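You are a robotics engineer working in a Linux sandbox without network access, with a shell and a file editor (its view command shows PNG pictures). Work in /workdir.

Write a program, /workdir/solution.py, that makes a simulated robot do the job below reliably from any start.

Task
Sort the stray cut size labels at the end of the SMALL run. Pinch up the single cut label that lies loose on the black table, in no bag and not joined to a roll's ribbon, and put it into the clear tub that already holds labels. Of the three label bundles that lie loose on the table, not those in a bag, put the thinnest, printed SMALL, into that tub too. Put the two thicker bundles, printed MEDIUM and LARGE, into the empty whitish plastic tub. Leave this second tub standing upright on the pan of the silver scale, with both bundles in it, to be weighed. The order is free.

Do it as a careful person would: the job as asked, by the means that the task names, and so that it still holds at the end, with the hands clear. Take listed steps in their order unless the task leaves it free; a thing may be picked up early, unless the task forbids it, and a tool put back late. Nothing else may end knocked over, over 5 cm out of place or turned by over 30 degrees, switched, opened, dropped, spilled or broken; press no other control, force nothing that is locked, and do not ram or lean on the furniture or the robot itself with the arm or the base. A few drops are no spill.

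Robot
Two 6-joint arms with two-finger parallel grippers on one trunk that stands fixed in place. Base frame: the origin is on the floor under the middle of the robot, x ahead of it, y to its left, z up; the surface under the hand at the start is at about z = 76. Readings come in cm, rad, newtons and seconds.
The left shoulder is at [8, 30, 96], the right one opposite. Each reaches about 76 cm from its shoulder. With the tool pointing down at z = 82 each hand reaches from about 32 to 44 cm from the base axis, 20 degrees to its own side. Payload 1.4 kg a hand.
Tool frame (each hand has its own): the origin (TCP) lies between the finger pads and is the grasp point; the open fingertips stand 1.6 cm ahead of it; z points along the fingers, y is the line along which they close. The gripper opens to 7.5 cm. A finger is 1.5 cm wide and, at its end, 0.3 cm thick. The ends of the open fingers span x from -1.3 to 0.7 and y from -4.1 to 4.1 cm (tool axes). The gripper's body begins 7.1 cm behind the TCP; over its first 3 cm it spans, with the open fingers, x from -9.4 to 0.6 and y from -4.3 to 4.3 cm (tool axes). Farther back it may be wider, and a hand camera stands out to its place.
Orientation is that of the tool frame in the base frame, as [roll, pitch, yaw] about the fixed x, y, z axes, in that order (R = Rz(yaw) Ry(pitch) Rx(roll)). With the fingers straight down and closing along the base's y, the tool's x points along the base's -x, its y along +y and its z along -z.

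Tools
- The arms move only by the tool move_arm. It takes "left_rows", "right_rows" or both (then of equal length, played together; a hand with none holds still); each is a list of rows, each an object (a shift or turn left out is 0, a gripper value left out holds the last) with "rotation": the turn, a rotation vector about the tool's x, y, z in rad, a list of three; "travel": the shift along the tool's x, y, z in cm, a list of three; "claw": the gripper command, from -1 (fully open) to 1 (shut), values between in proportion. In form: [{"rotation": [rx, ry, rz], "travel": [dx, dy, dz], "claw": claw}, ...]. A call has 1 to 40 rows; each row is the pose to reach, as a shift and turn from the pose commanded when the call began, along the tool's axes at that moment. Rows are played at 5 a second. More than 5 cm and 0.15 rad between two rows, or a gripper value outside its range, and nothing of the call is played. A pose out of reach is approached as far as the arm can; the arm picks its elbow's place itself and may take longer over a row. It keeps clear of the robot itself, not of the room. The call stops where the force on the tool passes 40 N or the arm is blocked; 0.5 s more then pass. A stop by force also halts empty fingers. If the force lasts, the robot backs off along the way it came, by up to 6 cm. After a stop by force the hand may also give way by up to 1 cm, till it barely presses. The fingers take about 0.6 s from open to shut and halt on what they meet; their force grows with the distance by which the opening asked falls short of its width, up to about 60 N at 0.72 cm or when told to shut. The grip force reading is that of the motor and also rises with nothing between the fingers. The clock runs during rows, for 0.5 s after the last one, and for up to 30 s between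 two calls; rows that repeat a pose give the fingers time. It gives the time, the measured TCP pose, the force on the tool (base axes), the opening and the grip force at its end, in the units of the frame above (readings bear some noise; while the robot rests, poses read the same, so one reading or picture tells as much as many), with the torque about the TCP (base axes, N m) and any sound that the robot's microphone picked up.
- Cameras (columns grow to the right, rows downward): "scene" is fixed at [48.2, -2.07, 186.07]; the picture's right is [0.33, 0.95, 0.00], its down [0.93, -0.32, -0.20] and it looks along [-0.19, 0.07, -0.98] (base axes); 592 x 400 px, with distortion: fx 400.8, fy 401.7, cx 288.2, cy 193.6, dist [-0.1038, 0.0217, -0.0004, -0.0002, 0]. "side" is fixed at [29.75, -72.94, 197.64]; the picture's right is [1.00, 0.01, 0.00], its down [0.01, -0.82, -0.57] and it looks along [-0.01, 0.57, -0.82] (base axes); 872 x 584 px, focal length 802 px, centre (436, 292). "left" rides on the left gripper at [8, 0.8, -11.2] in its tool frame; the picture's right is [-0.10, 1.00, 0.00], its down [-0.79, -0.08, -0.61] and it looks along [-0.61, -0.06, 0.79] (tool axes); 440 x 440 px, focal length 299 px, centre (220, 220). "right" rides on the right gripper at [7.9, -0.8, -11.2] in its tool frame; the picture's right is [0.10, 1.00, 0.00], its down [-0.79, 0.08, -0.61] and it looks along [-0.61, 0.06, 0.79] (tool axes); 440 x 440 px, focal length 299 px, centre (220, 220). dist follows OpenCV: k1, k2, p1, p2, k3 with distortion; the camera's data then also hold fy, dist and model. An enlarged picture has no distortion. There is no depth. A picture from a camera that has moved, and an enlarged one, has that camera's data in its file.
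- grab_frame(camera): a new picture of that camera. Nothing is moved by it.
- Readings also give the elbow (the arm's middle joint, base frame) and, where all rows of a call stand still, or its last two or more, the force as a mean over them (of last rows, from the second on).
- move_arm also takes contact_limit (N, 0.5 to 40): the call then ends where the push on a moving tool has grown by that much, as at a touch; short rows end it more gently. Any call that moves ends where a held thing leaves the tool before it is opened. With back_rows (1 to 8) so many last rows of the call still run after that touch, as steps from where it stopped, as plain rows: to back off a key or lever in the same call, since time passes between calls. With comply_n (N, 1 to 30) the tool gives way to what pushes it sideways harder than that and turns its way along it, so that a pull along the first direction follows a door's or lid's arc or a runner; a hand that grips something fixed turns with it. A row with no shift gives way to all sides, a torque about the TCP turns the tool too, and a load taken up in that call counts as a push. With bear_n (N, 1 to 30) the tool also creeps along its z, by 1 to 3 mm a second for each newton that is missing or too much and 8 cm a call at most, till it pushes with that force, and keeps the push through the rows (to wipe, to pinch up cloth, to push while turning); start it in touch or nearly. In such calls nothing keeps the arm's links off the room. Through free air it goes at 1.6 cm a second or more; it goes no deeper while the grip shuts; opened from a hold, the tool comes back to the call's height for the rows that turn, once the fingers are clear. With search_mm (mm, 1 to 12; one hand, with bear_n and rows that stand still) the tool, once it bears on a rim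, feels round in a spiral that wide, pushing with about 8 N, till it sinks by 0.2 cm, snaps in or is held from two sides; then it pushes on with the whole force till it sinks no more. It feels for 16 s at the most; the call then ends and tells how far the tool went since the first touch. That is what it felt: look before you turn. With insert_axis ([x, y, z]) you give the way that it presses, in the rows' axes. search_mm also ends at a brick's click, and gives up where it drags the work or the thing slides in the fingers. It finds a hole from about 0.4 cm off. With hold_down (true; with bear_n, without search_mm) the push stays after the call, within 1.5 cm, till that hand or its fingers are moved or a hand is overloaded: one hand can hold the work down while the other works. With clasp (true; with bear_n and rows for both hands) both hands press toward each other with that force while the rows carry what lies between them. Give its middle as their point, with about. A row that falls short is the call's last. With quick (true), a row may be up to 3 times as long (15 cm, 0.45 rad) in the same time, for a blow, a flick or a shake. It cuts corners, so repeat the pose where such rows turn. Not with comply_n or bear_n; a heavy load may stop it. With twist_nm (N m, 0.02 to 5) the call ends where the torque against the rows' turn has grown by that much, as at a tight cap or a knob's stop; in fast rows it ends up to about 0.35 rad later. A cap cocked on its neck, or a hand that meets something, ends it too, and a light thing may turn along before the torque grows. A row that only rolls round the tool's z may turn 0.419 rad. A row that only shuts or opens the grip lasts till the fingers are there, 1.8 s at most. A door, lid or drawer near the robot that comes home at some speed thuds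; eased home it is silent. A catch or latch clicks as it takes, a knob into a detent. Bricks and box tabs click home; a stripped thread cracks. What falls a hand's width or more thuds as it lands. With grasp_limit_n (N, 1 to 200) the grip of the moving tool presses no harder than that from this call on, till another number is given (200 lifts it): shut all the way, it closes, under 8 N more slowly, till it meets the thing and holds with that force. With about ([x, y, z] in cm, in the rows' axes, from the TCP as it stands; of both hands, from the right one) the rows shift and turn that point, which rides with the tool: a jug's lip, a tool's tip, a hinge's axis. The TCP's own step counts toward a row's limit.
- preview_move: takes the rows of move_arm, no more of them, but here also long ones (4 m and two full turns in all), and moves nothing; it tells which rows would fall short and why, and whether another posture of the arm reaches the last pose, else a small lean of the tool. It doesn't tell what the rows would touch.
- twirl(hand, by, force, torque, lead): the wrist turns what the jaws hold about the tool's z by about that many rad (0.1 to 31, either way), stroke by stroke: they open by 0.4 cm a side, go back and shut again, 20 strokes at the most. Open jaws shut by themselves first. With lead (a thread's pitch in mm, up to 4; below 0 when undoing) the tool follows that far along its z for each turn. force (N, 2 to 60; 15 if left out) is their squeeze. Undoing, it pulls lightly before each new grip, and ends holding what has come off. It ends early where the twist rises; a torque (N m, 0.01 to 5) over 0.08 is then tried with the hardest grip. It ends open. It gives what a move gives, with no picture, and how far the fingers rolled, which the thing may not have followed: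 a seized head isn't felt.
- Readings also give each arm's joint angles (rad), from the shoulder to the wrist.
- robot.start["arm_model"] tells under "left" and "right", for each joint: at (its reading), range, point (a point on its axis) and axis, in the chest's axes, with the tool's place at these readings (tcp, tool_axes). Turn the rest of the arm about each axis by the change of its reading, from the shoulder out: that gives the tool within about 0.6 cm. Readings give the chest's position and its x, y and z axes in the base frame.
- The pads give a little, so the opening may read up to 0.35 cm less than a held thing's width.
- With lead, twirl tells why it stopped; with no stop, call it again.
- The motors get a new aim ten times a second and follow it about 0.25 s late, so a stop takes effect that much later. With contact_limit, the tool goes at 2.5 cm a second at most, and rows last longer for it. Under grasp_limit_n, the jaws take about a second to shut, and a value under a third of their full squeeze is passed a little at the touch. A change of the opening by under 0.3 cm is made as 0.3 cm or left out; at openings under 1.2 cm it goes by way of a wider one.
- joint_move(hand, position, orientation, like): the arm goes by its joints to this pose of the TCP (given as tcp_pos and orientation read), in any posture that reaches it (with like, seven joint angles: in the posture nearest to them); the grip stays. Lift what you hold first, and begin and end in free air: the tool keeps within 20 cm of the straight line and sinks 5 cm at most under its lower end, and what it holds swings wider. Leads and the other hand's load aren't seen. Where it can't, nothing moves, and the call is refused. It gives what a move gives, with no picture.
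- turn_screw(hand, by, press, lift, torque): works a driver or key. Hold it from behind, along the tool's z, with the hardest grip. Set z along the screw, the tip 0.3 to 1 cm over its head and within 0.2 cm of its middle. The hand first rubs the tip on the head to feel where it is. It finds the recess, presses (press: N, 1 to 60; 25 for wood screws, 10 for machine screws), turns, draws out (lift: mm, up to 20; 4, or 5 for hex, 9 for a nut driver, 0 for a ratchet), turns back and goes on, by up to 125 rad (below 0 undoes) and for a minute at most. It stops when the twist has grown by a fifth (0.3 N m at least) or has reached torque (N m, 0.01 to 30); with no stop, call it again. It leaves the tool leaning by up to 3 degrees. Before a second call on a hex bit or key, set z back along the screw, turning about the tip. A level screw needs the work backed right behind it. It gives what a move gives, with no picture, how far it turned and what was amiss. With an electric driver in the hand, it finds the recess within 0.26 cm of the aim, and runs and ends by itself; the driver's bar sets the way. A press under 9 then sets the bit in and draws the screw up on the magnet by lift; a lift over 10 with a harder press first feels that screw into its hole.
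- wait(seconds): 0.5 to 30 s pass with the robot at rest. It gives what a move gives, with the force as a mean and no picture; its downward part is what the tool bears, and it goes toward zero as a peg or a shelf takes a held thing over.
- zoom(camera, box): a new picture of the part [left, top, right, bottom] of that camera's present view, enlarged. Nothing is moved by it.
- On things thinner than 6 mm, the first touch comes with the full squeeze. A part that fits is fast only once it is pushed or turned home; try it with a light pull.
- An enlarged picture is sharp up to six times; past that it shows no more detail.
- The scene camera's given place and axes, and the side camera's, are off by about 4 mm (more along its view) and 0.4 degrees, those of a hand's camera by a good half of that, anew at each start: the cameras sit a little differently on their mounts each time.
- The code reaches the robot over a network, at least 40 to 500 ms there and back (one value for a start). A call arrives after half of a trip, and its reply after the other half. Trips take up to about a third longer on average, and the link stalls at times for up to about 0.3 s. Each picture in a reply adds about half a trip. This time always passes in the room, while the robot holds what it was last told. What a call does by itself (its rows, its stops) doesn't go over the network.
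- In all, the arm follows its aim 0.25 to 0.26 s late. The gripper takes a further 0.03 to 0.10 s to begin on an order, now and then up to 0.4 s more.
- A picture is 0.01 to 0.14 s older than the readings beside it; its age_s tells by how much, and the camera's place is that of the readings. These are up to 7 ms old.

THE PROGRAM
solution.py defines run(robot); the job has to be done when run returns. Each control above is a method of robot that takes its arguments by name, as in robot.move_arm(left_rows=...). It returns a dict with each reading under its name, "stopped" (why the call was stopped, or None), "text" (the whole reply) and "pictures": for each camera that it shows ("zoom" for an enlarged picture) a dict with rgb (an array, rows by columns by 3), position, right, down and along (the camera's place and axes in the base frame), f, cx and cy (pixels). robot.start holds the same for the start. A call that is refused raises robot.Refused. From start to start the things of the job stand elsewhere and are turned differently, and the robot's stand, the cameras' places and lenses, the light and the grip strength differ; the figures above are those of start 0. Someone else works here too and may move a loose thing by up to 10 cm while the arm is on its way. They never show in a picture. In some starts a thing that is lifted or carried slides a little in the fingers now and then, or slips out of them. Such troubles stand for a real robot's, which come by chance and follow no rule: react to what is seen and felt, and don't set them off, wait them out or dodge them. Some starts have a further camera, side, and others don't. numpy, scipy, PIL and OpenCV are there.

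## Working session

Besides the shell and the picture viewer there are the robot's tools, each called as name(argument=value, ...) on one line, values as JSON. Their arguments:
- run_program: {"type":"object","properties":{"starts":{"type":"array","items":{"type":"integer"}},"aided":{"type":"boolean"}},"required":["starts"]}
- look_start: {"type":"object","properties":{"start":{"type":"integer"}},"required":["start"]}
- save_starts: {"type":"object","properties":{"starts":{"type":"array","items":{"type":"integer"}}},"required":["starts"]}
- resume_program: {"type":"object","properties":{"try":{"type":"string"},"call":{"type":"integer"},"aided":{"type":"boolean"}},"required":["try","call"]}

Start 0 reads:
clock: 0.0
left_tcp_pos: [39.8, 29.91, 88.6]
left_orientation: [3.135, 0.007, 3.129]
left_ft_force: [0.2, 0.0, -0.2]
left_torque: [0.02, -0.02, 0.01]
left_opening: 7.51
left_grip_force: 0.0
left_joint angles: [0.007, 0.464, 0.0, 1.627, 1.045, 1.578, -0.005]
left_elbow: [19.79, 29.9, 119.61]
right_tcp_pos: [30.7, -30.05, 88.47]
right_orientation: [3.136, 0.007, 3.14]
right_ft_force: [0.5, -0.3, -0.6]
right_torque: [0.03, -0.03, -0.01]
right_opening: 7.51
right_grip_force: 0.0
right_joint angles: [-0.005, 0.138, 0.0, 2.065, 0.934, 1.566, -0.003]
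right_elbow: [11.59, -30.0, 122.2]
chest position: [0.01, -0.01, 96.0]
chest axes: [[1.0, 0.0, 0.0], [0.0, 1.0, 0.0], [0.0, 0.0, 1.0]]
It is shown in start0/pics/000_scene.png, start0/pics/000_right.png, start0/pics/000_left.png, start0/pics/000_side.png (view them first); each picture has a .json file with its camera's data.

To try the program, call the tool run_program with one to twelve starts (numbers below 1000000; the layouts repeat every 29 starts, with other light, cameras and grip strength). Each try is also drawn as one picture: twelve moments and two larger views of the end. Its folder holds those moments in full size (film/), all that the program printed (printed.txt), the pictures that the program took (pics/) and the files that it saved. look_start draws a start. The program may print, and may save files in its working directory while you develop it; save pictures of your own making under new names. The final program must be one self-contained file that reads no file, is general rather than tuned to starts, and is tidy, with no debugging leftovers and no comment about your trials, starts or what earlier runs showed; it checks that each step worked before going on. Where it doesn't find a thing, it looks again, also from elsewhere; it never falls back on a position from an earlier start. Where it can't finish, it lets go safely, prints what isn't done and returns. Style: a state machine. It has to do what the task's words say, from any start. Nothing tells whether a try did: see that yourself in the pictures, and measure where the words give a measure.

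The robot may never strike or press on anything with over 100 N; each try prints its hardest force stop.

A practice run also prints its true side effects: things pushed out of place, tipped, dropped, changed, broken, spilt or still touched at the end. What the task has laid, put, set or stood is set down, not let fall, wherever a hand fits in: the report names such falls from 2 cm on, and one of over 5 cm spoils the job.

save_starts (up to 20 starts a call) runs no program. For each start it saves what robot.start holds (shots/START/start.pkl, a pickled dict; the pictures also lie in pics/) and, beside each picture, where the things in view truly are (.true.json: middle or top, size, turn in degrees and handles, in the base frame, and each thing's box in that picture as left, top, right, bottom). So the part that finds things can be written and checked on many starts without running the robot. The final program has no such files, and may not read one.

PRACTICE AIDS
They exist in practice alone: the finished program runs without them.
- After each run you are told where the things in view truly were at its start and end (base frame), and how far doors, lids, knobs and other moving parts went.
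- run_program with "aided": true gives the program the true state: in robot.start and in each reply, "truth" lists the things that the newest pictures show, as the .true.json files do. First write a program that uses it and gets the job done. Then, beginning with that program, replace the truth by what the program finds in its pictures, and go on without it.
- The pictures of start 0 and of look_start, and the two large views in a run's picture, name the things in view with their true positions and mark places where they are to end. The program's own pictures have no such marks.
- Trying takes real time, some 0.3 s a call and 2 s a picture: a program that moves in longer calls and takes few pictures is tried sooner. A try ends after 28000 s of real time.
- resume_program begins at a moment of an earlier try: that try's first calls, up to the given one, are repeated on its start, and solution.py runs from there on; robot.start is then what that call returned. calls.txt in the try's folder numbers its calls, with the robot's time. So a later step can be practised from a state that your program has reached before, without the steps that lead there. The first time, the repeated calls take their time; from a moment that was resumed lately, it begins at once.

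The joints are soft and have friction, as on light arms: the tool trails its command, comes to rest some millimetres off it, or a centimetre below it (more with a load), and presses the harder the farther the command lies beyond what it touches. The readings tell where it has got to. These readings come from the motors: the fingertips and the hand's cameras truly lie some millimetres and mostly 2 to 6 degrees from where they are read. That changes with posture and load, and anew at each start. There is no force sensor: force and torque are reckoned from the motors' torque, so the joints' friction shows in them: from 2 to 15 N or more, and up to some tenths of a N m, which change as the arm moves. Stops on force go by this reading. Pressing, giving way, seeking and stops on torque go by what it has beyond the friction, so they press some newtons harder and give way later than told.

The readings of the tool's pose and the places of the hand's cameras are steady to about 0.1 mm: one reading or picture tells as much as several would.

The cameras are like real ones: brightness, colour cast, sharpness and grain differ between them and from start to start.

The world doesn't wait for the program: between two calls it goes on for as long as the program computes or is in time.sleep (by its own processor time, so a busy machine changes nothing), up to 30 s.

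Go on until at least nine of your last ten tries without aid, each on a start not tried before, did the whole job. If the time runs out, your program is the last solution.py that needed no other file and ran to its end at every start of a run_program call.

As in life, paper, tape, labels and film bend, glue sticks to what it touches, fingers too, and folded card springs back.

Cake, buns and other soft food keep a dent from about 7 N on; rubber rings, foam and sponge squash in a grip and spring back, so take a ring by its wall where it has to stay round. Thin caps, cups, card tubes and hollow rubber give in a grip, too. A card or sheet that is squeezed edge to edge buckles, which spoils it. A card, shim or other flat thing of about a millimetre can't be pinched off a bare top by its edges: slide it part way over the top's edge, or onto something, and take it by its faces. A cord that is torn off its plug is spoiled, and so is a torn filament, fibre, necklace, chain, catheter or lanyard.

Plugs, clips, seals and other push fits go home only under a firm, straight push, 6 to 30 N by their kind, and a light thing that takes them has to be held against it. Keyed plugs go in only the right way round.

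```bash
cd /workdir; ls -laR . | head -60; cat start0/pics/*.json; nproc; free -g; python3 -c "import cv2, numpy, scipy; print(cv2.__version__, numpy.__version__, scipy.__version__)"; pip list 2>/dev/null
```

```text
.:
total 16
drwxr-xr-x  4 agent agent 4096 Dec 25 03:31 .
drwxr-xr-x 22 root  root  4096 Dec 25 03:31 ..
drwxr-xr-x  2 agent agent 4096 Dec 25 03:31 pics
drwxr-xr-x  3 agent agent 4096 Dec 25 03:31 start0

./pics:
total 8
drwxr-xr-x 2 agent agent 4096 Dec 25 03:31 .
drwxr-xr-x 4 agent agent 4096 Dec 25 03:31 ..

./start0:
total 12
drwxr-xr-x 3 agent agent 4096 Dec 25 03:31 .
drwxr-xr-x 4 agent agent 4096 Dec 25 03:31 ..
drwxr-xr-x 2 agent agent 4096 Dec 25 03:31 pics

./start0/pics:
total 1768
drwxr-xr-x 2 agent agent   4096 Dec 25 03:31 .
drwxr-xr-x 3 agent agent   4096 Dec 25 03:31 ..
-rw-r--r-- 1 agent agent    195 Jan  1  1970 000_left.json
-rw-r--r-- 1 agent agent 269587 Jan  1  1970 000_left.png
-rw-r--r-- 1 agent agent    194 Jan  1  1970 000_right.json
-rw-r--r-- 1 agent agent 312521 Jan  1  1970 000_right.png
-rw-r--r-- 1 agent agent    272 Jan  1  1970 000_scene.json
-rw-r--r-- 1 agent agent 352387 Jan  1  1970 000_scene.png
-rw-r--r-- 1 agent agent    195 Jan  1  1970 000_side.json
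-rw-r--r-- 1 agent agent 843604 Jan  1  1970 000_side.png
{"position": [31.73, 30.71, 99.74], "right": [0.1097, 0.9939, 0.0088], "down": [0.7824, -0.0918, 0.6159], "along": [0.613, -0.0607, -0.7877], "f": 299.1, "cx": 220.0, "cy": 220.0, "age_s": 0.014}{"position": [22.65, -30.84, 99.63], "right": [-0.096, 0.9953, 0.0048], "down": [0.7835, 0.0726, 0.6172], "along": [0.614, 0.0631, -0.7868], "f": 299.1, "cx": 220.0, "cy": 220.0, "age_s": 0.037}{"position": [48.2, -2.07, 186.07], "right": [0.326, 0.9454, 0.0], "down": [0.9263, -0.3194, -0.1999], "along": [-0.189, 0.0652, -0.9798], "f": 400.8, "cx": 288.2, "cy": 193.6, "fy": 401.7, "dist": [-0.1038, 0.0217, -0.0004, -0.0002, 0], "model": "radial", "age_s": 0.075}{"position": [29.75, -72.94, 197.64], "right": [0.9999, 0.0106, 0.0], "down": [0.0087, -0.8198, -0.5726], "along": [-0.0061, 0.5725, -0.8198], "f": 802.3, "cx": 436.0, "cy": 292.0, "age_s": 0.09}2
               total        used        free      shared  buff/cache   available
Mem:               3           0           3           0           0           3
Swap:              0           0           0
4.12.0 2.3.5 1.16.1
```

View /workdir/start0/pics/000_scene.png

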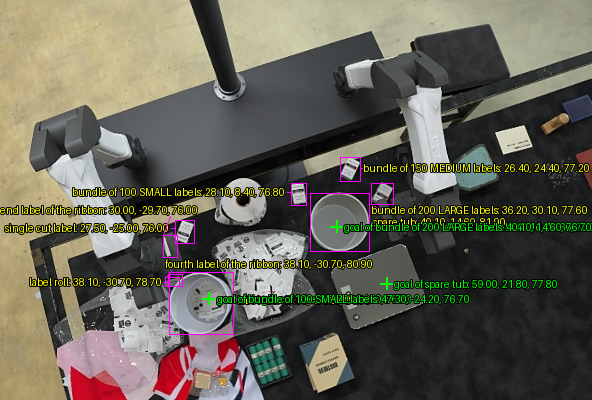

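View /workdir/start0/pics/000_side.png

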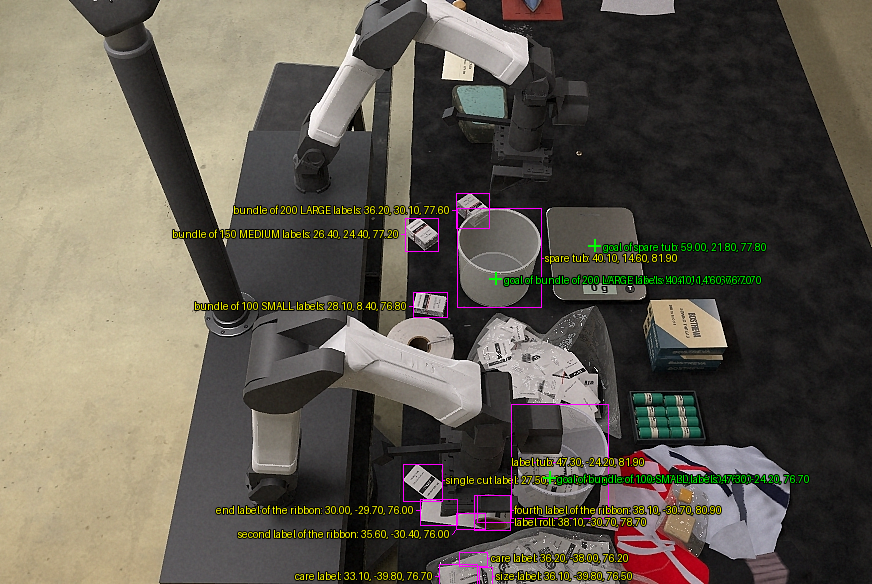

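View /workdir/start0/pics/000_left.png

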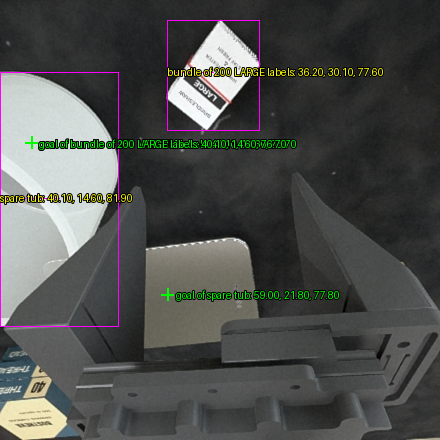

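View /workdir/start0/pics/000_right.png

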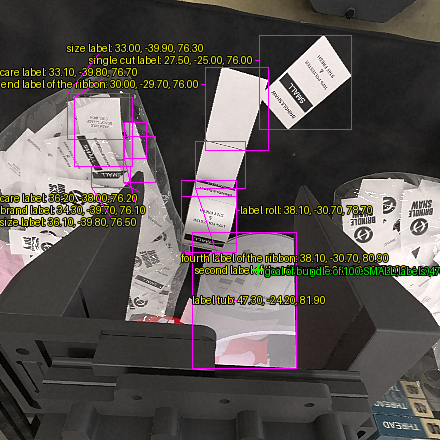

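save_starts(starts=[0,1,2,3,4,5,6,7,8,9,10,11,12,13,14,15,16,17,18,19])

```text
shots/0: start.pkl, pics/000_scene.true.json, pics/000_right.true.json, pics/000_left.true.json, pics/000_side.true.json
shots/1: start.pkl, pics/000_scene.true.json, pics/000_right.true.json, pics/000_left.true.json, pics/000_side.true.json
shots/2: start.pkl, pics/000_scene.true.json, pics/000_right.true.json, pics/000_left.true.json, pics/000_side.true.json
shots/3: start.pkl, pics/000_scene.true.json, pics/000_right.true.json, pics/000_left.true.json, pics/000_side.true.json
shots/4: start.pkl, pics/000_scene.true.json, pics/000_right.true.json, pics/000_left.true.json, pics/000_side.true.json
shots/5: start.pkl, pics/000_scene.true.json, pics/000_right.true.json, pics/000_left.true.json, pics/000_side.true.json
shots/6: start.pkl, pics/000_scene.true.json, pics/000_right.true.json, pics/000_left.true.json, pics/000_side.true.json
shots/7: start.pkl, pics/000_scene.true.json, pics/000_right.true.json, pics/000_left.true.json, pics/000_side.true.json
shots/8: start.pkl, pics/000_scene.true.json, pics/000_right.true.json, pics/000_left.true.json, pics/000_side.true.json
shots/9: start.pkl, pics/000_scene.true.json, pics/000_right.true.json, pics/000_left.true.json, pics/000_side.true.json
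shots/10: start.pkl, pics/000_scene.true.json, pics/000_right.true.json, pics/000_left.true.json, pics/000_side.true.json
shots/11: start.pkl, pics/000_scene.true.json, pics/000_right.true.json, pics/000_left.true.json, pics/000_side.true.json
shots/12: start.pkl, pics/000_scene.true.json, pics/000_right.true.json, pics/000_left.true.json, pics/000_side.true.json
shots/13: start.pkl, pics/000_scene.true.json, pics/000_right.true.json, pics/000_left.true.json, pics/000_side.true.json
shots/14: start.pkl, pics/000_scene.true.json, pics/000_right.true.json, pics/000_left.true.json, pics/000_side.true.json
shots/15: start.pkl, pics/000_scene.true.json, pics/000_right.true.json, pics/000_left.true.json, pics/000_side.true.json
shots/16: start.pkl, pics/000_scene.true.json, pics/000_right.true.json, pics/000_left.true.json, pics/000_side.true.json
shots/17: start.pkl, pics/000_scene.true.json, pics/000_right.true.json, pics/000_left.true.json, pics/000_side.true.json
shots/18: start.pkl, pics/000_scene.true.json, pics/000_right.true.json, pics/000_left.true.json, pics/000_side.true.json
shots/19: start.pkl, pics/000_scene.true.json, pics/000_right.true.json, pics/000_left.true.json, pics/000_side.true.json
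```

```bash
cd /workdir; ls -R shots/0; python3 -c "
import pickle
d=pickle.load(open('shots/0/start.pkl','rb'))
for k,v in d.items():
    if k=='pictures':
        for c,p in v.items(): print(c,{a:(b if a!='rgb' else b.shape) for a,b in p.items()})
    else: print(k,':',v)
"; for c in scene right left side; do echo $c; cat shots/0/pics/000_$c.true.json; echo; done
```

```text
shots/0:
pics
start.pkl

shots/0/pics:
000_left.json
000_left.png
000_left.true.json
000_right.json
000_right.png
000_right.true.json
000_scene.json
000_scene.png
000_scene.true.json
000_side.json
000_side.png
000_side.true.json
stopped : None
text : clock: 0.0
left_tcp_pos: [39.8, 29.91, 88.6]
left_orientation: [3.135, 0.007, 3.129]
left_ft_force: [0.2, 0.0, -0.2]
left_torque: [0.02, -0.02, 0.01]
left_opening: 7.51
left_grip_force: 0.0
left_joint angles: [0.007, 0.464, 0.0, 1.627, 1.045, 1.578, -0.005]
left_elbow: [19.79, 29.9, 119.61]
right_tcp_pos: [30.7, -30.05, 88.47]
right_orientation: [3.136, 0.007, 3.14]
right_ft_force: [0.5, -0.3, -0.6]
right_torque: [0.03, -0.03, -0.01]
right_opening: 7.51
right_grip_force: 0.0
right_joint angles: [-0.005, 0.138, 0.0, 2.065, 0.934, 1.566, -0.003]
right_elbow: [11.59, -30.0, 122.2]
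chest position: [0.01, -0.01, 96.0]
chest axes: [[1.0, 0.0, 0.0], [0.0, 1.0, 0.0], [0.0, 0.0, 1.0]]
clock : 0.0
left_tcp_pos : [39.8, 29.91, 88.6]
left_orientation : [3.135, 0.007, 3.129]
left_ft_force : [0.2, 0.0, -0.2]
left_torque : [0.02, -0.02, 0.01]
left_opening : 7.51
left_grip_force : 0.0
left_joint angles : [0.007, 0.464, 0.0, 1.627, 1.045, 1.578, -0.005]
left_elbow : [19.79, 29.9, 119.61]
right_tcp_pos : [30.7, -30.05, 88.47]
right_orientation : [3.136, 0.007, 3.14]
right_ft_force : [0.5, -0.3, -0.6]
right_torque : [0.03, -0.03, -0.01]
right_opening : 7.51
right_grip_force : 0.0
right_joint angles : [-0.005, 0.138, 0.0, 2.065, 0.934, 1.566, -0.003]
right_elbow : [11.59, -30.0, 122.2]
chest position : [0.01, -0.01, 96.0]
chest axes : [[1.0, 0.0, 0.0], [0.0, 1.0, 0.0], [0.0, 0.0, 1.0]]
scene {'position': array([ 48.2 ,  -2.07, 186.07]), 'right': array([0.326 , 0.9454, 0.    ]), 'down': array([ 0.9263, -0.3194, -0.1999]), 'along': array([-0.189 ,  0.0652, -0.9798]), 'f': 400.8, 'cx': 288.2, 'cy': 193.6, 'fy': 401.7, 'dist': array([-0.1038,  0.0217, -0.0004, -0.0002,  0.    ]), 'model': 'radial', 'age_s': 0.075, 'rgb': (400, 592, 3)}
right {'position': array([ 22.65, -30.84,  99.63]), 'right': array([-0.096 ,  0.9953,  0.0048]), 'down': array([0.7835, 0.0726, 0.6172]), 'along': array([ 0.614 ,  0.0631, -0.7868]), 'f': 299.1, 'cx': 220.0, 'cy': 220.0, 'age_s': 0.037, 'rgb': (440, 440, 3)}
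left {'position': array([31.73, 30.71, 99.74]), 'right': array([0.1097, 0.9939, 0.0088]), 'down': array([ 0.7824, -0.0918,  0.6159]), 'along': array([ 0.613 , -0.0607, -0.7877]), 'f': 299.1, 'cx': 220.0, 'cy': 220.0, 'age_s': 0.014, 'rgb': (440, 440, 3)}
side {'position': array([ 29.75, -72.94, 197.64]), 'right': array([0.9999, 0.0106, 0.    ]), 'down': array([ 0.0087, -0.8198, -0.5726]), 'along': array([-0.0061,  0.5725, -0.8198]), 'f': 802.3, 'cx': 436.0, 'cy': 292.0, 'age_s': 0.09, 'rgb': (584, 872, 3)}
arm_model : {'left': {'at': [0.00716, 0.46338, 0.0, 1.62665, 1.04493, 1.57848, -0.00454], 'range': [[-2.58309, 3.01942], [-1.53589, 2.05949], [0.0, 0.0], [0.03491, 3.05433], [-1.53589, 1.53589], [0.03491, 3.10669], [-2.05949, 2.05949]], 'point': [[6.0, 30.0, -4.09], [8.0, 29.98, 0.0], [8.0, 29.98, 0.0], [19.8, 29.9, 23.62], [44.05, 29.72, 16.67], [48.05, 29.7, 9.29], [44.12, 29.75, 5.74]], 'axis': [[0.0, 0.0, -1.0], [0.0072, 1.0, 0.0], [0.0, 0.0, 0.0], [0.0072, 1.0, 0.0], [0.0072, 1.0, 0.0], [1.0, -0.0072, 0.0066], [-0.0066, -0.0077, 0.9999]], 'slides': [False, False, False, False, False, False, False], 'tcp': [39.81, 29.91, -7.39], 'tool_axes': [[-0.9999, 0.0117, -0.0065], [0.0116, 0.9999, 0.0078], [0.0066, 0.0077, -0.9999]]}, 'right': {'at': [-0.00454, 0.13753, 0.0, 2.06438, 0.93305, 1.56573, -0.00349], 'range': [[-2.58309, 3.01942], [-1.53589, 2.05949], [0.0, 0.0], [0.03491, 3.05433], [-1.53589, 1.53589], [0.03491, 3.10669], [-2.05949, 2.05949]], 'point': [[6.0, -30.0, -4.09], [8.0, -30.01, 0.0], [8.0, -30.01, 0.0], [11.62, -30.02, 26.15], [34.94, -30.13, 16.54], [38.94, -30.15, 9.17], [35.02, -30.11, 5.61]], 'axis': [[0.0, 0.0, 1.0], [0.0045, 1.0, 0.0], [0.0, 0.0, 0.0], [0.0045, 1.0, 0.0], [0.0045, 1.0, 0.0], [-1.0, 0.0045, -0.0067], [0.0067, 0.005, -1.0]], 'slides':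 [False, False, False, False, False, False, False], 'tcp': [30.7, -30.04, -7.52], 'tool_axes': [[-1.0, 0.001, -0.0067], [0.001, 1.0, 0.005], [0.0067, 0.005, -1.0]]}}
scene
{"time_s": 0.0, "things": [{"name": "single cut label", "centre": [27.5, -25.0, 76.0], "corners": [[30.8, -25.3, 76.0], [26.4, -21.9, 76.0], [24.2, -24.6, 76.0], [28.6, -28.1, 76.1]], "top_z": 76.1, "own_corners": [[26.4, -21.9, 76.0], [24.2, -24.6, 76.0], [28.6, -28.1, 76.1], [30.8, -25.3, 76.0]], "lies_open": 1.0, "box": [175, 220, 194, 243]}, {"name": "label tub", "centre": [47.3, -24.2, 81.9], "size": [14.2, 14.0, 11.8], "yaw": -90.0, "tilt": 0, "foot_top_z": [76.0, 87.8], "box": [169, 272, 233, 334]}, {"name": "bundle of 100 SMALL labels", "centre": [28.1, 8.4, 76.8], "size": [3.5, 5.6, 1.6], "yaw": 79.0, "tilt": 0, "foot_top_z": [76.0, 77.6], "box": [291, 183, 306, 205]}, {"name": "bundle of 150 MEDIUM labels", "centre": [26.4, 24.4, 77.2], "size": [3.5, 5.6, 2.4], "yaw": 43.0, "tilt": 0, "foot_top_z": [76.0, 78.4], "box": [340, 157, 360, 181]}, {"name": "spare tub", "centre": [40.1, 14.6, 81.9], "size": [14.2, 14.0, 11.8], "yaw": 90.0, "tilt": 0, "foot_top_z": [76.0, 87.8], "box": [310, 193, 369, 251]}, {"name": "bundle of 200 LARGE labels", "centre": [36.2, 30.1, 77.6], "size": [3.5, 5.6, 3.2], "yaw": -140.0, "tilt": 0, "foot_top_z": [76.0, 79.2], "box": [371, 183, 393, 204]}, {"name": "kitchen scale pan", "top": [59.0, 21.8, 77.8], "size": [14.6, 14.0], "yaw": 0.0}, {"name": "fourth label of the ribbon", "centre": [38.1, -30.7, 80.9], "corners": [[40.8, -29.3, 80.3], [36.0, -28.7, 80.1], [35.5, -32.2, 80.1], [40.3, -32.8, 80.3]], "top_z": 81.4, "own_corners": [[36.0, -28.7, 80.1], [35.5, -32.2, 80.1], [40.3, -32.8, 80.3], [40.8, -29.3, 80.3]], "lies_open": 0.99, "box": [165, 277, 179, 286]}, {"name":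 "label roll", "centre": [38.1, -30.7, 78.7], "size": [3.5, 5.4, 5.4], "yaw": -97.0, "tilt": 1, "foot_top_z": [76.0, 81.4], "box": [168, 274, 182, 286]}, {"name": "end label of the ribbon", "centre": [30.0, -29.7, 76.0], "corners": [[33.0, -28.4, 76.0], [27.4, -27.7, 76.0], [27.0, -31.1, 76.0], [32.6, -31.8, 76.0]], "top_z": 76.0, "own_corners": [[33.0, -28.4, 76.0], [32.6, -31.8, 76.0], [27.0, -31.1, 76.0], [27.4, -27.7, 76.0]], "lies_open": 1.0, "box": [163, 235, 177, 257]}, {"name": "second label of the ribbon", "centre": [35.6, -30.4, 76.0], "corners": [[38.6, -29.1, 76.0], [33.1, -28.4, 76.0], [32.6, -31.8, 76.0], [38.2, -32.5, 76.0]], "top_z": 76.0, "own_corners": [[38.6, -29.1, 76.0], [38.2, -32.5, 76.0], [32.6, -31.8, 76.0], [33.1, -28.4, 76.0]], "lies_open": 1.0}, {"name": "care label", "centre": [33.1, -39.8, 76.7], "corners": [[36.0, -41.2, 76.4], [35.6, -37.7, 76.3], [30.1, -38.4, 76.6], [30.4, -41.8, 76.6]], "top_z": 77.2, "own_corners": [[30.1, -38.4, 76.6], [30.4, -41.8, 76.6], [36.0, -41.2, 76.4], [35.6, -37.7, 76.3]], "lies_open": 1.0}, {"name": "care label", "centre": [36.2, -38.0, 76.2], "corners": [[39.5, -38.6, 76.0], [38.3, -35.4, 76.1], [33.0, -37.2, 76.1], [34.2, -40.5, 76.2]], "top_z": 76.3, "own_corners": [[39.5, -38.6, 76.0], [38.3, -35.4, 76.1], [33.0, -37.2, 76.1], [34.2, -40.5, 76.2]], "lies_open": 1.0}, {"name": "size label", "centre": [33.0, -39.9, 76.3], "corners": [[36.3, -40.6, 76.3], [35.1, -37.3, 76.2], [29.8, -39.2, 76.7], [30.9, -42.5, 76.5]], "top_z": 76.7, "own_corners": [[29.8, -39.2, 76.7], [30.9, -42.5, 76.5], [36.3, -40.6, 76.3], [35.1, -37.3, 76.2]], "lies_open": 1.0}, {"name": "brand label", "centre": [34.3, -39.7, 76.1], "corners": [[36.8, -41.9, 76.0], [35.2, -36.5, 76.1], [31.9, -37.5, 76.1], [33.5, -42.9, 76.1]], "top_z":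 76.1, "own_corners": [[33.5, -42.9, 76.1], [36.8, -41.9, 76.0], [35.2, -36.5, 76.1], [31.9, -37.5, 76.1]], "lies_open": 1.0}, {"name": "size label", "centre": [36.1, -39.8, 76.5], "corners": [[39.1, -41.2, 76.5], [38.7, -37.7, 76.6], [33.0, -38.4, 77.1], [33.4, -41.9, 76.8]], "top_z": 77.1, "own_corners": [[33.0, -38.4, 77.1], [33.4, -41.9, 76.8], [39.1, -41.2, 76.5], [38.7, -37.7, 76.6]], "lies_open": 1.0}]}
right
{"time_s": 0.0, "things": [{"name": "single cut label", "centre": [27.5, -25.0, 76.0], "corners": [[30.8, -25.3, 76.0], [26.4, -21.9, 76.0], [24.2, -24.6, 76.0], [28.6, -28.1, 76.1]], "top_z": 76.1, "own_corners": [[26.4, -21.9, 76.0], [24.2, -24.6, 76.0], [28.6, -28.1, 76.1], [30.8, -25.3, 76.0]], "lies_open": 1.0, "box": [259, 35, 351, 129]}, {"name": "label tub", "centre": [47.3, -24.2, 81.9], "size": [14.2, 14.0, 11.8], "yaw": -90.0, "tilt": 0, "foot_top_z": [76.0, 87.8], "box": [192, 232, 296, 368]}, {"name": "bundle of 100 SMALL labels", "centre": [28.1, 8.4, 76.8], "size": [3.5, 5.6, 1.6], "yaw": 79.0, "tilt": 0, "foot_top_z": [76.0, 77.6]}, {"name": "bundle of 150 MEDIUM labels", "centre": [26.4, 24.4, 77.2], "size": [3.5, 5.6, 2.4], "yaw": 43.0, "tilt": 0, "foot_top_z": [76.0, 78.4]}, {"name": "spare tub", "centre": [40.1, 14.6, 81.9], "size": [14.2, 14.0, 11.8], "yaw": 90.0, "tilt": 0, "foot_top_z": [76.0, 87.8]}, {"name": "bundle of 200 LARGE labels", "centre": [36.2, 30.1, 77.6], "size": [3.5, 5.6, 3.2], "yaw": -140.0, "tilt": 0, "foot_top_z": [76.0, 79.2]}, {"name": "kitchen scale pan", "top": [59.0, 21.8, 77.8], "size": [14.6, 14.0], "yaw": 0.0}, {"name": "fourth label of the ribbon", "centre": [38.1, -30.7, 80.9], "corners": [[40.8, -29.3, 80.3], [36.0, -28.7, 80.1], [35.5, -32.2, 80.1], [40.3, -32.8, 80.3]], "top_z": 81.4, "own_corners": [[36.0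, -28.7, 80.1], [35.5, -32.2, 80.1], [40.3, -32.8, 80.3], [40.8, -29.3, 80.3]], "lies_open": 0.99, "box": [181, 196, 236, 252]}, {"name": "label roll", "centre": [38.1, -30.7, 78.7], "size": [3.5, 5.4, 5.4], "yaw": -97.0, "tilt": 1, "foot_top_z": [76.0, 81.4], "box": [181, 180, 236, 243]}, {"name": "end label of the ribbon", "centre": [30.0, -29.7, 76.0], "corners": [[33.0, -28.4, 76.0], [27.4, -27.7, 76.0], [27.0, -31.1, 76.0], [32.6, -31.8, 76.0]], "top_z": 76.0, "own_corners": [[33.0, -28.4, 76.0], [32.6, -31.8, 76.0], [27.0, -31.1, 76.0], [27.4, -27.7, 76.0]], "lies_open": 1.0, "box": [205, 67, 268, 150]}, {"name": "second label of the ribbon", "centre": [35.6, -30.4, 76.0], "corners": [[38.6, -29.1, 76.0], [33.1, -28.4, 76.0], [32.6, -31.8, 76.0], [38.2, -32.5, 76.0]], "top_z": 76.0, "own_corners": [[38.6, -29.1, 76.0], [38.2, -32.5, 76.0], [32.6, -31.8, 76.0], [33.1, -28.4, 76.0]], "lies_open": 1.0, "box": [195, 141, 245, 188]}, {"name": "care label", "centre": [33.1, -39.8, 76.7], "corners": [[36.0, -41.2, 76.4], [35.6, -37.7, 76.3], [30.1, -38.4, 76.6], [30.4, -41.8, 76.6]], "top_z": 77.2, "own_corners": [[30.1, -38.4, 76.6], [30.4, -41.8, 76.6], [36.0, -41.2, 76.4], [35.6, -37.7, 76.3]], "lies_open": 1.0, "box": [74, 97, 132, 166]}, {"name": "care label", "centre": [36.2, -38.0, 76.2], "corners": [[39.5, -38.6, 76.0], [38.3, -35.4, 76.1], [33.0, -37.2, 76.1], [34.2, -40.5, 76.2]], "top_z": 76.3, "own_corners": [[39.5, -38.6, 76.0], [38.3, -35.4, 76.1], [33.0, -37.2, 76.1], [34.2, -40.5, 76.2]], "lies_open": 1.0, "box": [123, 136, 155, 182]}, {"name": "size label", "centre": [33.0, -39.9, 76.3], "corners": [[36.3, -40.6, 76.3], [35.1, -37.3, 76.2], [29.8, -39.2, 76.7], [30.9, -42.5, 76.5]], "top_z": 76.7, "own_corners": [[29.8, -39.2, 76.7], [30.9, -42.5, 76.5],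 [36.3, -40.6, 76.3], [35.1, -37.3, 76.2]], "lies_open": 1.0, "box": [67, 93, 129, 139]}, {"name": "brand label", "centre": [34.3, -39.7, 76.1], "corners": [[36.8, -41.9, 76.0], [35.2, -36.5, 76.1], [31.9, -37.5, 76.1], [33.5, -42.9, 76.1]], "top_z": 76.1, "own_corners": [[33.5, -42.9, 76.1], [36.8, -41.9, 76.0], [35.2, -36.5, 76.1], [31.9, -37.5, 76.1]], "lies_open": 1.0, "box": [124, 122, 146, 158]}, {"name": "size label", "centre": [36.1, -39.8, 76.5], "corners": [[39.1, -41.2, 76.5], [38.7, -37.7, 76.6], [33.0, -38.4, 77.1], [33.4, -41.9, 76.8]], "top_z": 77.1, "own_corners": [[33.0, -38.4, 77.1], [33.4, -41.9, 76.8], [39.1, -41.2, 76.5], [38.7, -37.7, 76.6]], "lies_open": 1.0, "box": [91, 166, 130, 187]}]}
left
{"time_s": 0.0, "things": [{"name": "single cut label", "centre": [27.5, -25.0, 76.0], "corners": [[30.8, -25.3, 76.0], [26.4, -21.9, 76.0], [24.2, -24.6, 76.0], [28.6, -28.1, 76.1]], "top_z": 76.1, "own_corners": [[26.4, -21.9, 76.0], [24.2, -24.6, 76.0], [28.6, -28.1, 76.1], [30.8, -25.3, 76.0]], "lies_open": 1.0}, {"name": "label tub", "centre": [47.3, -24.2, 81.9], "size": [14.2, 14.0, 11.8], "yaw": -90.0, "tilt": 0, "foot_top_z": [76.0, 87.8]}, {"name": "bundle of 100 SMALL labels", "centre": [28.1, 8.4, 76.8], "size": [3.5, 5.6, 1.6], "yaw": 79.0, "tilt": 0, "foot_top_z": [76.0, 77.6]}, {"name": "bundle of 150 MEDIUM labels", "centre": [26.4, 24.4, 77.2], "size": [3.5, 5.6, 2.4], "yaw": 43.0, "tilt": 0, "foot_top_z": [76.0, 78.4]}, {"name": "spare tub", "centre": [40.1, 14.6, 81.9], "size": [14.2, 14.0, 11.8], "yaw": 90.0, "tilt": 0, "foot_top_z": [76.0, 87.8], "box": [0, 72, 118, 326]}, {"name": "bundle of 200 LARGE labels", "centre": [36.2, 30.1, 77.6], "size": [3.5, 5.6, 3.2], "yaw": -140.0, "tilt": 0, "foot_top_z": [76.0, 79.2], "box": [167, 20, 259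, 130]}, {"name": "kitchen scale pan", "top": [59.0, 21.8, 77.8], "size": [14.6, 14.0], "yaw": 0.0}, {"name": "fourth label of the ribbon", "centre": [38.1, -30.7, 80.9], "corners": [[40.8, -29.3, 80.3], [36.0, -28.7, 80.1], [35.5, -32.2, 80.1], [40.3, -32.8, 80.3]], "top_z": 81.4, "own_corners": [[36.0, -28.7, 80.1], [35.5, -32.2, 80.1], [40.3, -32.8, 80.3], [40.8, -29.3, 80.3]], "lies_open": 0.99}, {"name": "label roll", "centre": [38.1, -30.7, 78.7], "size": [3.5, 5.4, 5.4], "yaw": -97.0, "tilt": 1, "foot_top_z": [76.0, 81.4]}, {"name": "end label of the ribbon", "centre": [30.0, -29.7, 76.0], "corners": [[33.0, -28.4, 76.0], [27.4, -27.7, 76.0], [27.0, -31.1, 76.0], [32.6, -31.8, 76.0]], "top_z": 76.0, "own_corners": [[33.0, -28.4, 76.0], [32.6, -31.8, 76.0], [27.0, -31.1, 76.0], [27.4, -27.7, 76.0]], "lies_open": 1.0}, {"name": "second label of the ribbon", "centre": [35.6, -30.4, 76.0], "corners": [[38.6, -29.1, 76.0], [33.1, -28.4, 76.0], [32.6, -31.8, 76.0], [38.2, -32.5, 76.0]], "top_z": 76.0, "own_corners": [[38.6, -29.1, 76.0], [38.2, -32.5, 76.0], [32.6, -31.8, 76.0], [33.1, -28.4, 76.0]], "lies_open": 1.0}, {"name": "care label", "centre": [33.1, -39.8, 76.7], "corners": [[36.0, -41.2, 76.4], [35.6, -37.7, 76.3], [30.1, -38.4, 76.6], [30.4, -41.8, 76.6]], "top_z": 77.2, "own_corners": [[30.1, -38.4, 76.6], [30.4, -41.8, 76.6], [36.0, -41.2, 76.4], [35.6, -37.7, 76.3]], "lies_open": 1.0}, {"name": "care label", "centre": [36.2, -38.0, 76.2], "corners": [[39.5, -38.6, 76.0], [38.3, -35.4, 76.1], [33.0, -37.2, 76.1], [34.2, -40.5, 76.2]], "top_z": 76.3, "own_corners": [[39.5, -38.6, 76.0], [38.3, -35.4, 76.1], [33.0, -37.2, 76.1], [34.2, -40.5, 76.2]], "lies_open": 1.0}, {"name": "size label", "centre": [33.0, -39.9, 76.3], "corners": [[36.3, -40.6, 76.3], [35.1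, -37.3, 76.2], [29.8, -39.2, 76.7], [30.9, -42.5, 76.5]], "top_z": 76.7, "own_corners": [[29.8, -39.2, 76.7], [30.9, -42.5, 76.5], [36.3, -40.6, 76.3], [35.1, -37.3, 76.2]], "lies_open": 1.0}, {"name": "brand label", "centre": [34.3, -39.7, 76.1], "corners": [[36.8, -41.9, 76.0], [35.2, -36.5, 76.1], [31.9, -37.5, 76.1], [33.5, -42.9, 76.1]], "top_z": 76.1, "own_corners": [[33.5, -42.9, 76.1], [36.8, -41.9, 76.0], [35.2, -36.5, 76.1], [31.9, -37.5, 76.1]], "lies_open": 1.0}, {"name": "size label", "centre": [36.1, -39.8, 76.5], "corners": [[39.1, -41.2, 76.5], [38.7, -37.7, 76.6], [33.0, -38.4, 77.1], [33.4, -41.9, 76.8]], "top_z": 77.1, "own_corners": [[33.0, -38.4, 77.1], [33.4, -41.9, 76.8], [39.1, -41.2, 76.5], [38.7, -37.7, 76.6]], "lies_open": 1.0}]}
side
{"time_s": 0.0, "things": [{"name": "single cut label", "centre": [27.5, -25.0, 76.0], "corners": [[30.8, -25.3, 76.0], [26.4, -21.9, 76.0], [24.2, -24.6, 76.0], [28.6, -28.1, 76.1]], "top_z": 76.1, "own_corners": [[26.4, -21.9, 76.0], [24.2, -24.6, 76.0], [28.6, -28.1, 76.1], [30.8, -25.3, 76.0]], "lies_open": 1.0, "box": [403, 464, 442, 501]}, {"name": "label tub", "centre": [47.3, -24.2, 81.9], "size": [14.2, 14.0, 11.8], "yaw": -90.0, "tilt": 0, "foot_top_z": [76.0, 87.8], "box": [511, 404, 608, 518]}, {"name": "bundle of 100 SMALL labels", "centre": [28.1, 8.4, 76.8], "size": [3.5, 5.6, 1.6], "yaw": 79.0, "tilt": 0, "foot_top_z": [76.0, 77.6], "box": [413, 292, 447, 317]}, {"name": "bundle of 150 MEDIUM labels", "centre": [26.4, 24.4, 77.2], "size": [3.5, 5.6, 2.4], "yaw": 43.0, "tilt": 0, "foot_top_z": [76.0, 78.4], "box": [405, 218, 438, 251]}, {"name": "spare tub", "centre": [40.1, 14.6, 81.9], "size": [14.2, 14.0, 11.8], "yaw": 90.0, "tilt": 0, "foot_top_z": [76.0, 87.8], "box": [457, 208, 541, 307]}, {"name":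 "bundle of 200 LARGE labels", "centre": [36.2, 30.1, 77.6], "size": [3.5, 5.6, 3.2], "yaw": -140.0, "tilt": 0, "foot_top_z": [76.0, 79.2], "box": [456, 193, 489, 228]}, {"name": "kitchen scale pan", "top": [59.0, 21.8, 77.8], "size": [14.6, 14.0], "yaw": 0.0}, {"name": "fourth label of the ribbon", "centre": [38.1, -30.7, 80.9], "corners": [[40.8, -29.3, 80.3], [36.0, -28.7, 80.1], [35.5, -32.2, 80.1], [40.3, -32.8, 80.3]], "top_z": 81.4, "own_corners": [[36.0, -28.7, 80.1], [35.5, -32.2, 80.1], [40.3, -32.8, 80.3], [40.8, -29.3, 80.3]], "lies_open": 0.99, "box": [477, 495, 510, 522]}, {"name": "label roll", "centre": [38.1, -30.7, 78.7], "size": [3.5, 5.4, 5.4], "yaw": -97.0, "tilt": 1, "foot_top_z": [76.0, 81.4], "box": [474, 495, 510, 530]}, {"name": "end label of the ribbon", "centre": [30.0, -29.7, 76.0], "corners": [[33.0, -28.4, 76.0], [27.4, -27.7, 76.0], [27.0, -31.1, 76.0], [32.6, -31.8, 76.0]], "top_z": 76.0, "own_corners": [[33.0, -28.4, 76.0], [32.6, -31.8, 76.0], [27.0, -31.1, 76.0], [27.4, -27.7, 76.0]], "lies_open": 1.0, "box": [420, 499, 457, 525]}, {"name": "second label of the ribbon", "centre": [35.6, -30.4, 76.0], "corners": [[38.6, -29.1, 76.0], [33.1, -28.4, 76.0], [32.6, -31.8, 76.0], [38.2, -32.5, 76.0]], "top_z": 76.0, "own_corners": [[38.6, -29.1, 76.0], [38.2, -32.5, 76.0], [32.6, -31.8, 76.0], [33.1, -28.4, 76.0]], "lies_open": 1.0, "box": [456, 513, 485, 529]}, {"name": "care label", "centre": [33.1, -39.8, 76.7], "corners": [[36.0, -41.2, 76.4], [35.6, -37.7, 76.3], [30.1, -38.4, 76.6], [30.4, -41.8, 76.6]], "top_z": 77.2, "own_corners": [[30.1, -38.4, 76.6], [30.4, -41.8, 76.6], [36.0, -41.2, 76.4], [35.6, -37.7, 76.3]], "lies_open": 1.0, "box": [439, 564, 477, 584]}, {"name": "care label", "centre": [36.2, -38.0, 76.2], "corners": [[39.5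, -38.6, 76.0], [38.3, -35.4, 76.1], [33.0, -37.2, 76.1], [34.2, -40.5, 76.2]], "top_z": 76.3, "own_corners": [[39.5, -38.6, 76.0], [38.3, -35.4, 76.1], [33.0, -37.2, 76.1], [34.2, -40.5, 76.2]], "lies_open": 1.0, "box": [459, 552, 487, 566]}, {"name": "size label", "centre": [33.0, -39.9, 76.3], "corners": [[36.3, -40.6, 76.3], [35.1, -37.3, 76.2], [29.8, -39.2, 76.7], [30.9, -42.5, 76.5]], "top_z": 76.7, "own_corners": [[29.8, -39.2, 76.7], [30.9, -42.5, 76.5], [36.3, -40.6, 76.3], [35.1, -37.3, 76.2]], "lies_open": 1.0}, {"name": "brand label", "centre": [34.3, -39.7, 76.1], "corners": [[36.8, -41.9, 76.0], [35.2, -36.5, 76.1], [31.9, -37.5, 76.1], [33.5, -42.9, 76.1]], "top_z": 76.1, "own_corners": [[33.5, -42.9, 76.1], [36.8, -41.9, 76.0], [35.2, -36.5, 76.1], [31.9, -37.5, 76.1]], "lies_open": 1.0}, {"name": "size label", "centre": [36.1, -39.8, 76.5], "corners": [[39.1, -41.2, 76.5], [38.7, -37.7, 76.6], [33.0, -38.4, 77.1], [33.4, -41.9, 76.8]], "top_z": 77.1, "own_corners": [[33.0, -38.4, 77.1], [33.4, -41.9, 76.8], [39.1, -41.2, 76.5], [38.7, -37.7, 76.6]], "lies_open": 1.0, "box": [479, 567, 492, 584]}]}
```

save_starts(starts=[20,21,22,23,24,25,26,27,28,29,30,31,32,33,34,35,36,37,38,39])

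```text
shots/20: start.pkl, pics/000_scene.true.json, pics/000_right.true.json, pics/000_left.true.json, pics/000_side.true.json
shots/21: start.pkl, pics/000_scene.true.json, pics/000_right.true.json, pics/000_left.true.json, pics/000_side.true.json
shots/22: start.pkl, pics/000_scene.true.json, pics/000_right.true.json, pics/000_left.true.json, pics/000_side.true.json
shots/23: start.pkl, pics/000_scene.true.json, pics/000_right.true.json, pics/000_left.true.json, pics/000_side.true.json
shots/24: start.pkl, pics/000_scene.true.json, pics/000_right.true.json, pics/000_left.true.json, pics/000_side.true.json
shots/25: start.pkl, pics/000_scene.true.json, pics/000_right.true.json, pics/000_left.true.json, pics/000_side.true.json
shots/26: start.pkl, pics/000_scene.true.json, pics/000_right.true.json, pics/000_left.true.json, pics/000_side.true.json
shots/27: start.pkl, pics/000_scene.true.json, pics/000_right.true.json, pics/000_left.true.json, pics/000_side.true.json
shots/28: start.pkl, pics/000_scene.true.json, pics/000_right.true.json, pics/000_left.true.json, pics/000_side.true.json
shots/29: start.pkl, pics/000_scene.true.json, pics/000_right.true.json, pics/000_left.true.json, pics/000_side.true.json
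shots/30: start.pkl, pics/000_scene.true.json, pics/000_right.true.json, pics/000_left.true.json, pics/000_side.true.json
shots/31: start.pkl, pics/000_scene.true.json, pics/000_right.true.json, pics/000_left.true.json, pics/000_side.true.json
shots/32: start.pkl, pics/000_scene.true.json, pics/000_right.true.json, pics/000_left.true.json, pics/000_side.true.json
shots/33: start.pkl, pics/000_scene.true.json, pics/000_right.true.json, pics/000_left.true.json, pics/000_side.true.json
shots/34: start.pkl, pics/000_scene.true.json, pics/000_right.true.json, pics/000_left.true.json, pics/000_side.true.json
shots/35: start.pkl, pics/000_scene.true.json, pics/000_right.true.json, pics/000_left.true.json, pics/000_side.true.json
shots/36: start.pkl, pics/000_scene.true.json, pics/000_right.true.json, pics/000_left.true.json, pics/000_side.true.json
shots/37: start.pkl, pics/000_scene.true.json, pics/000_right.true.json, pics/000_left.true.json, pics/000_side.true.json
shots/38: start.pkl, pics/000_scene.true.json, pics/000_right.true.json, pics/000_left.true.json, pics/000_side.true.json
shots/39: start.pkl, pics/000_scene.true.json, pics/000_right.true.json, pics/000_left.true.json, pics/000_side.true.json
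```

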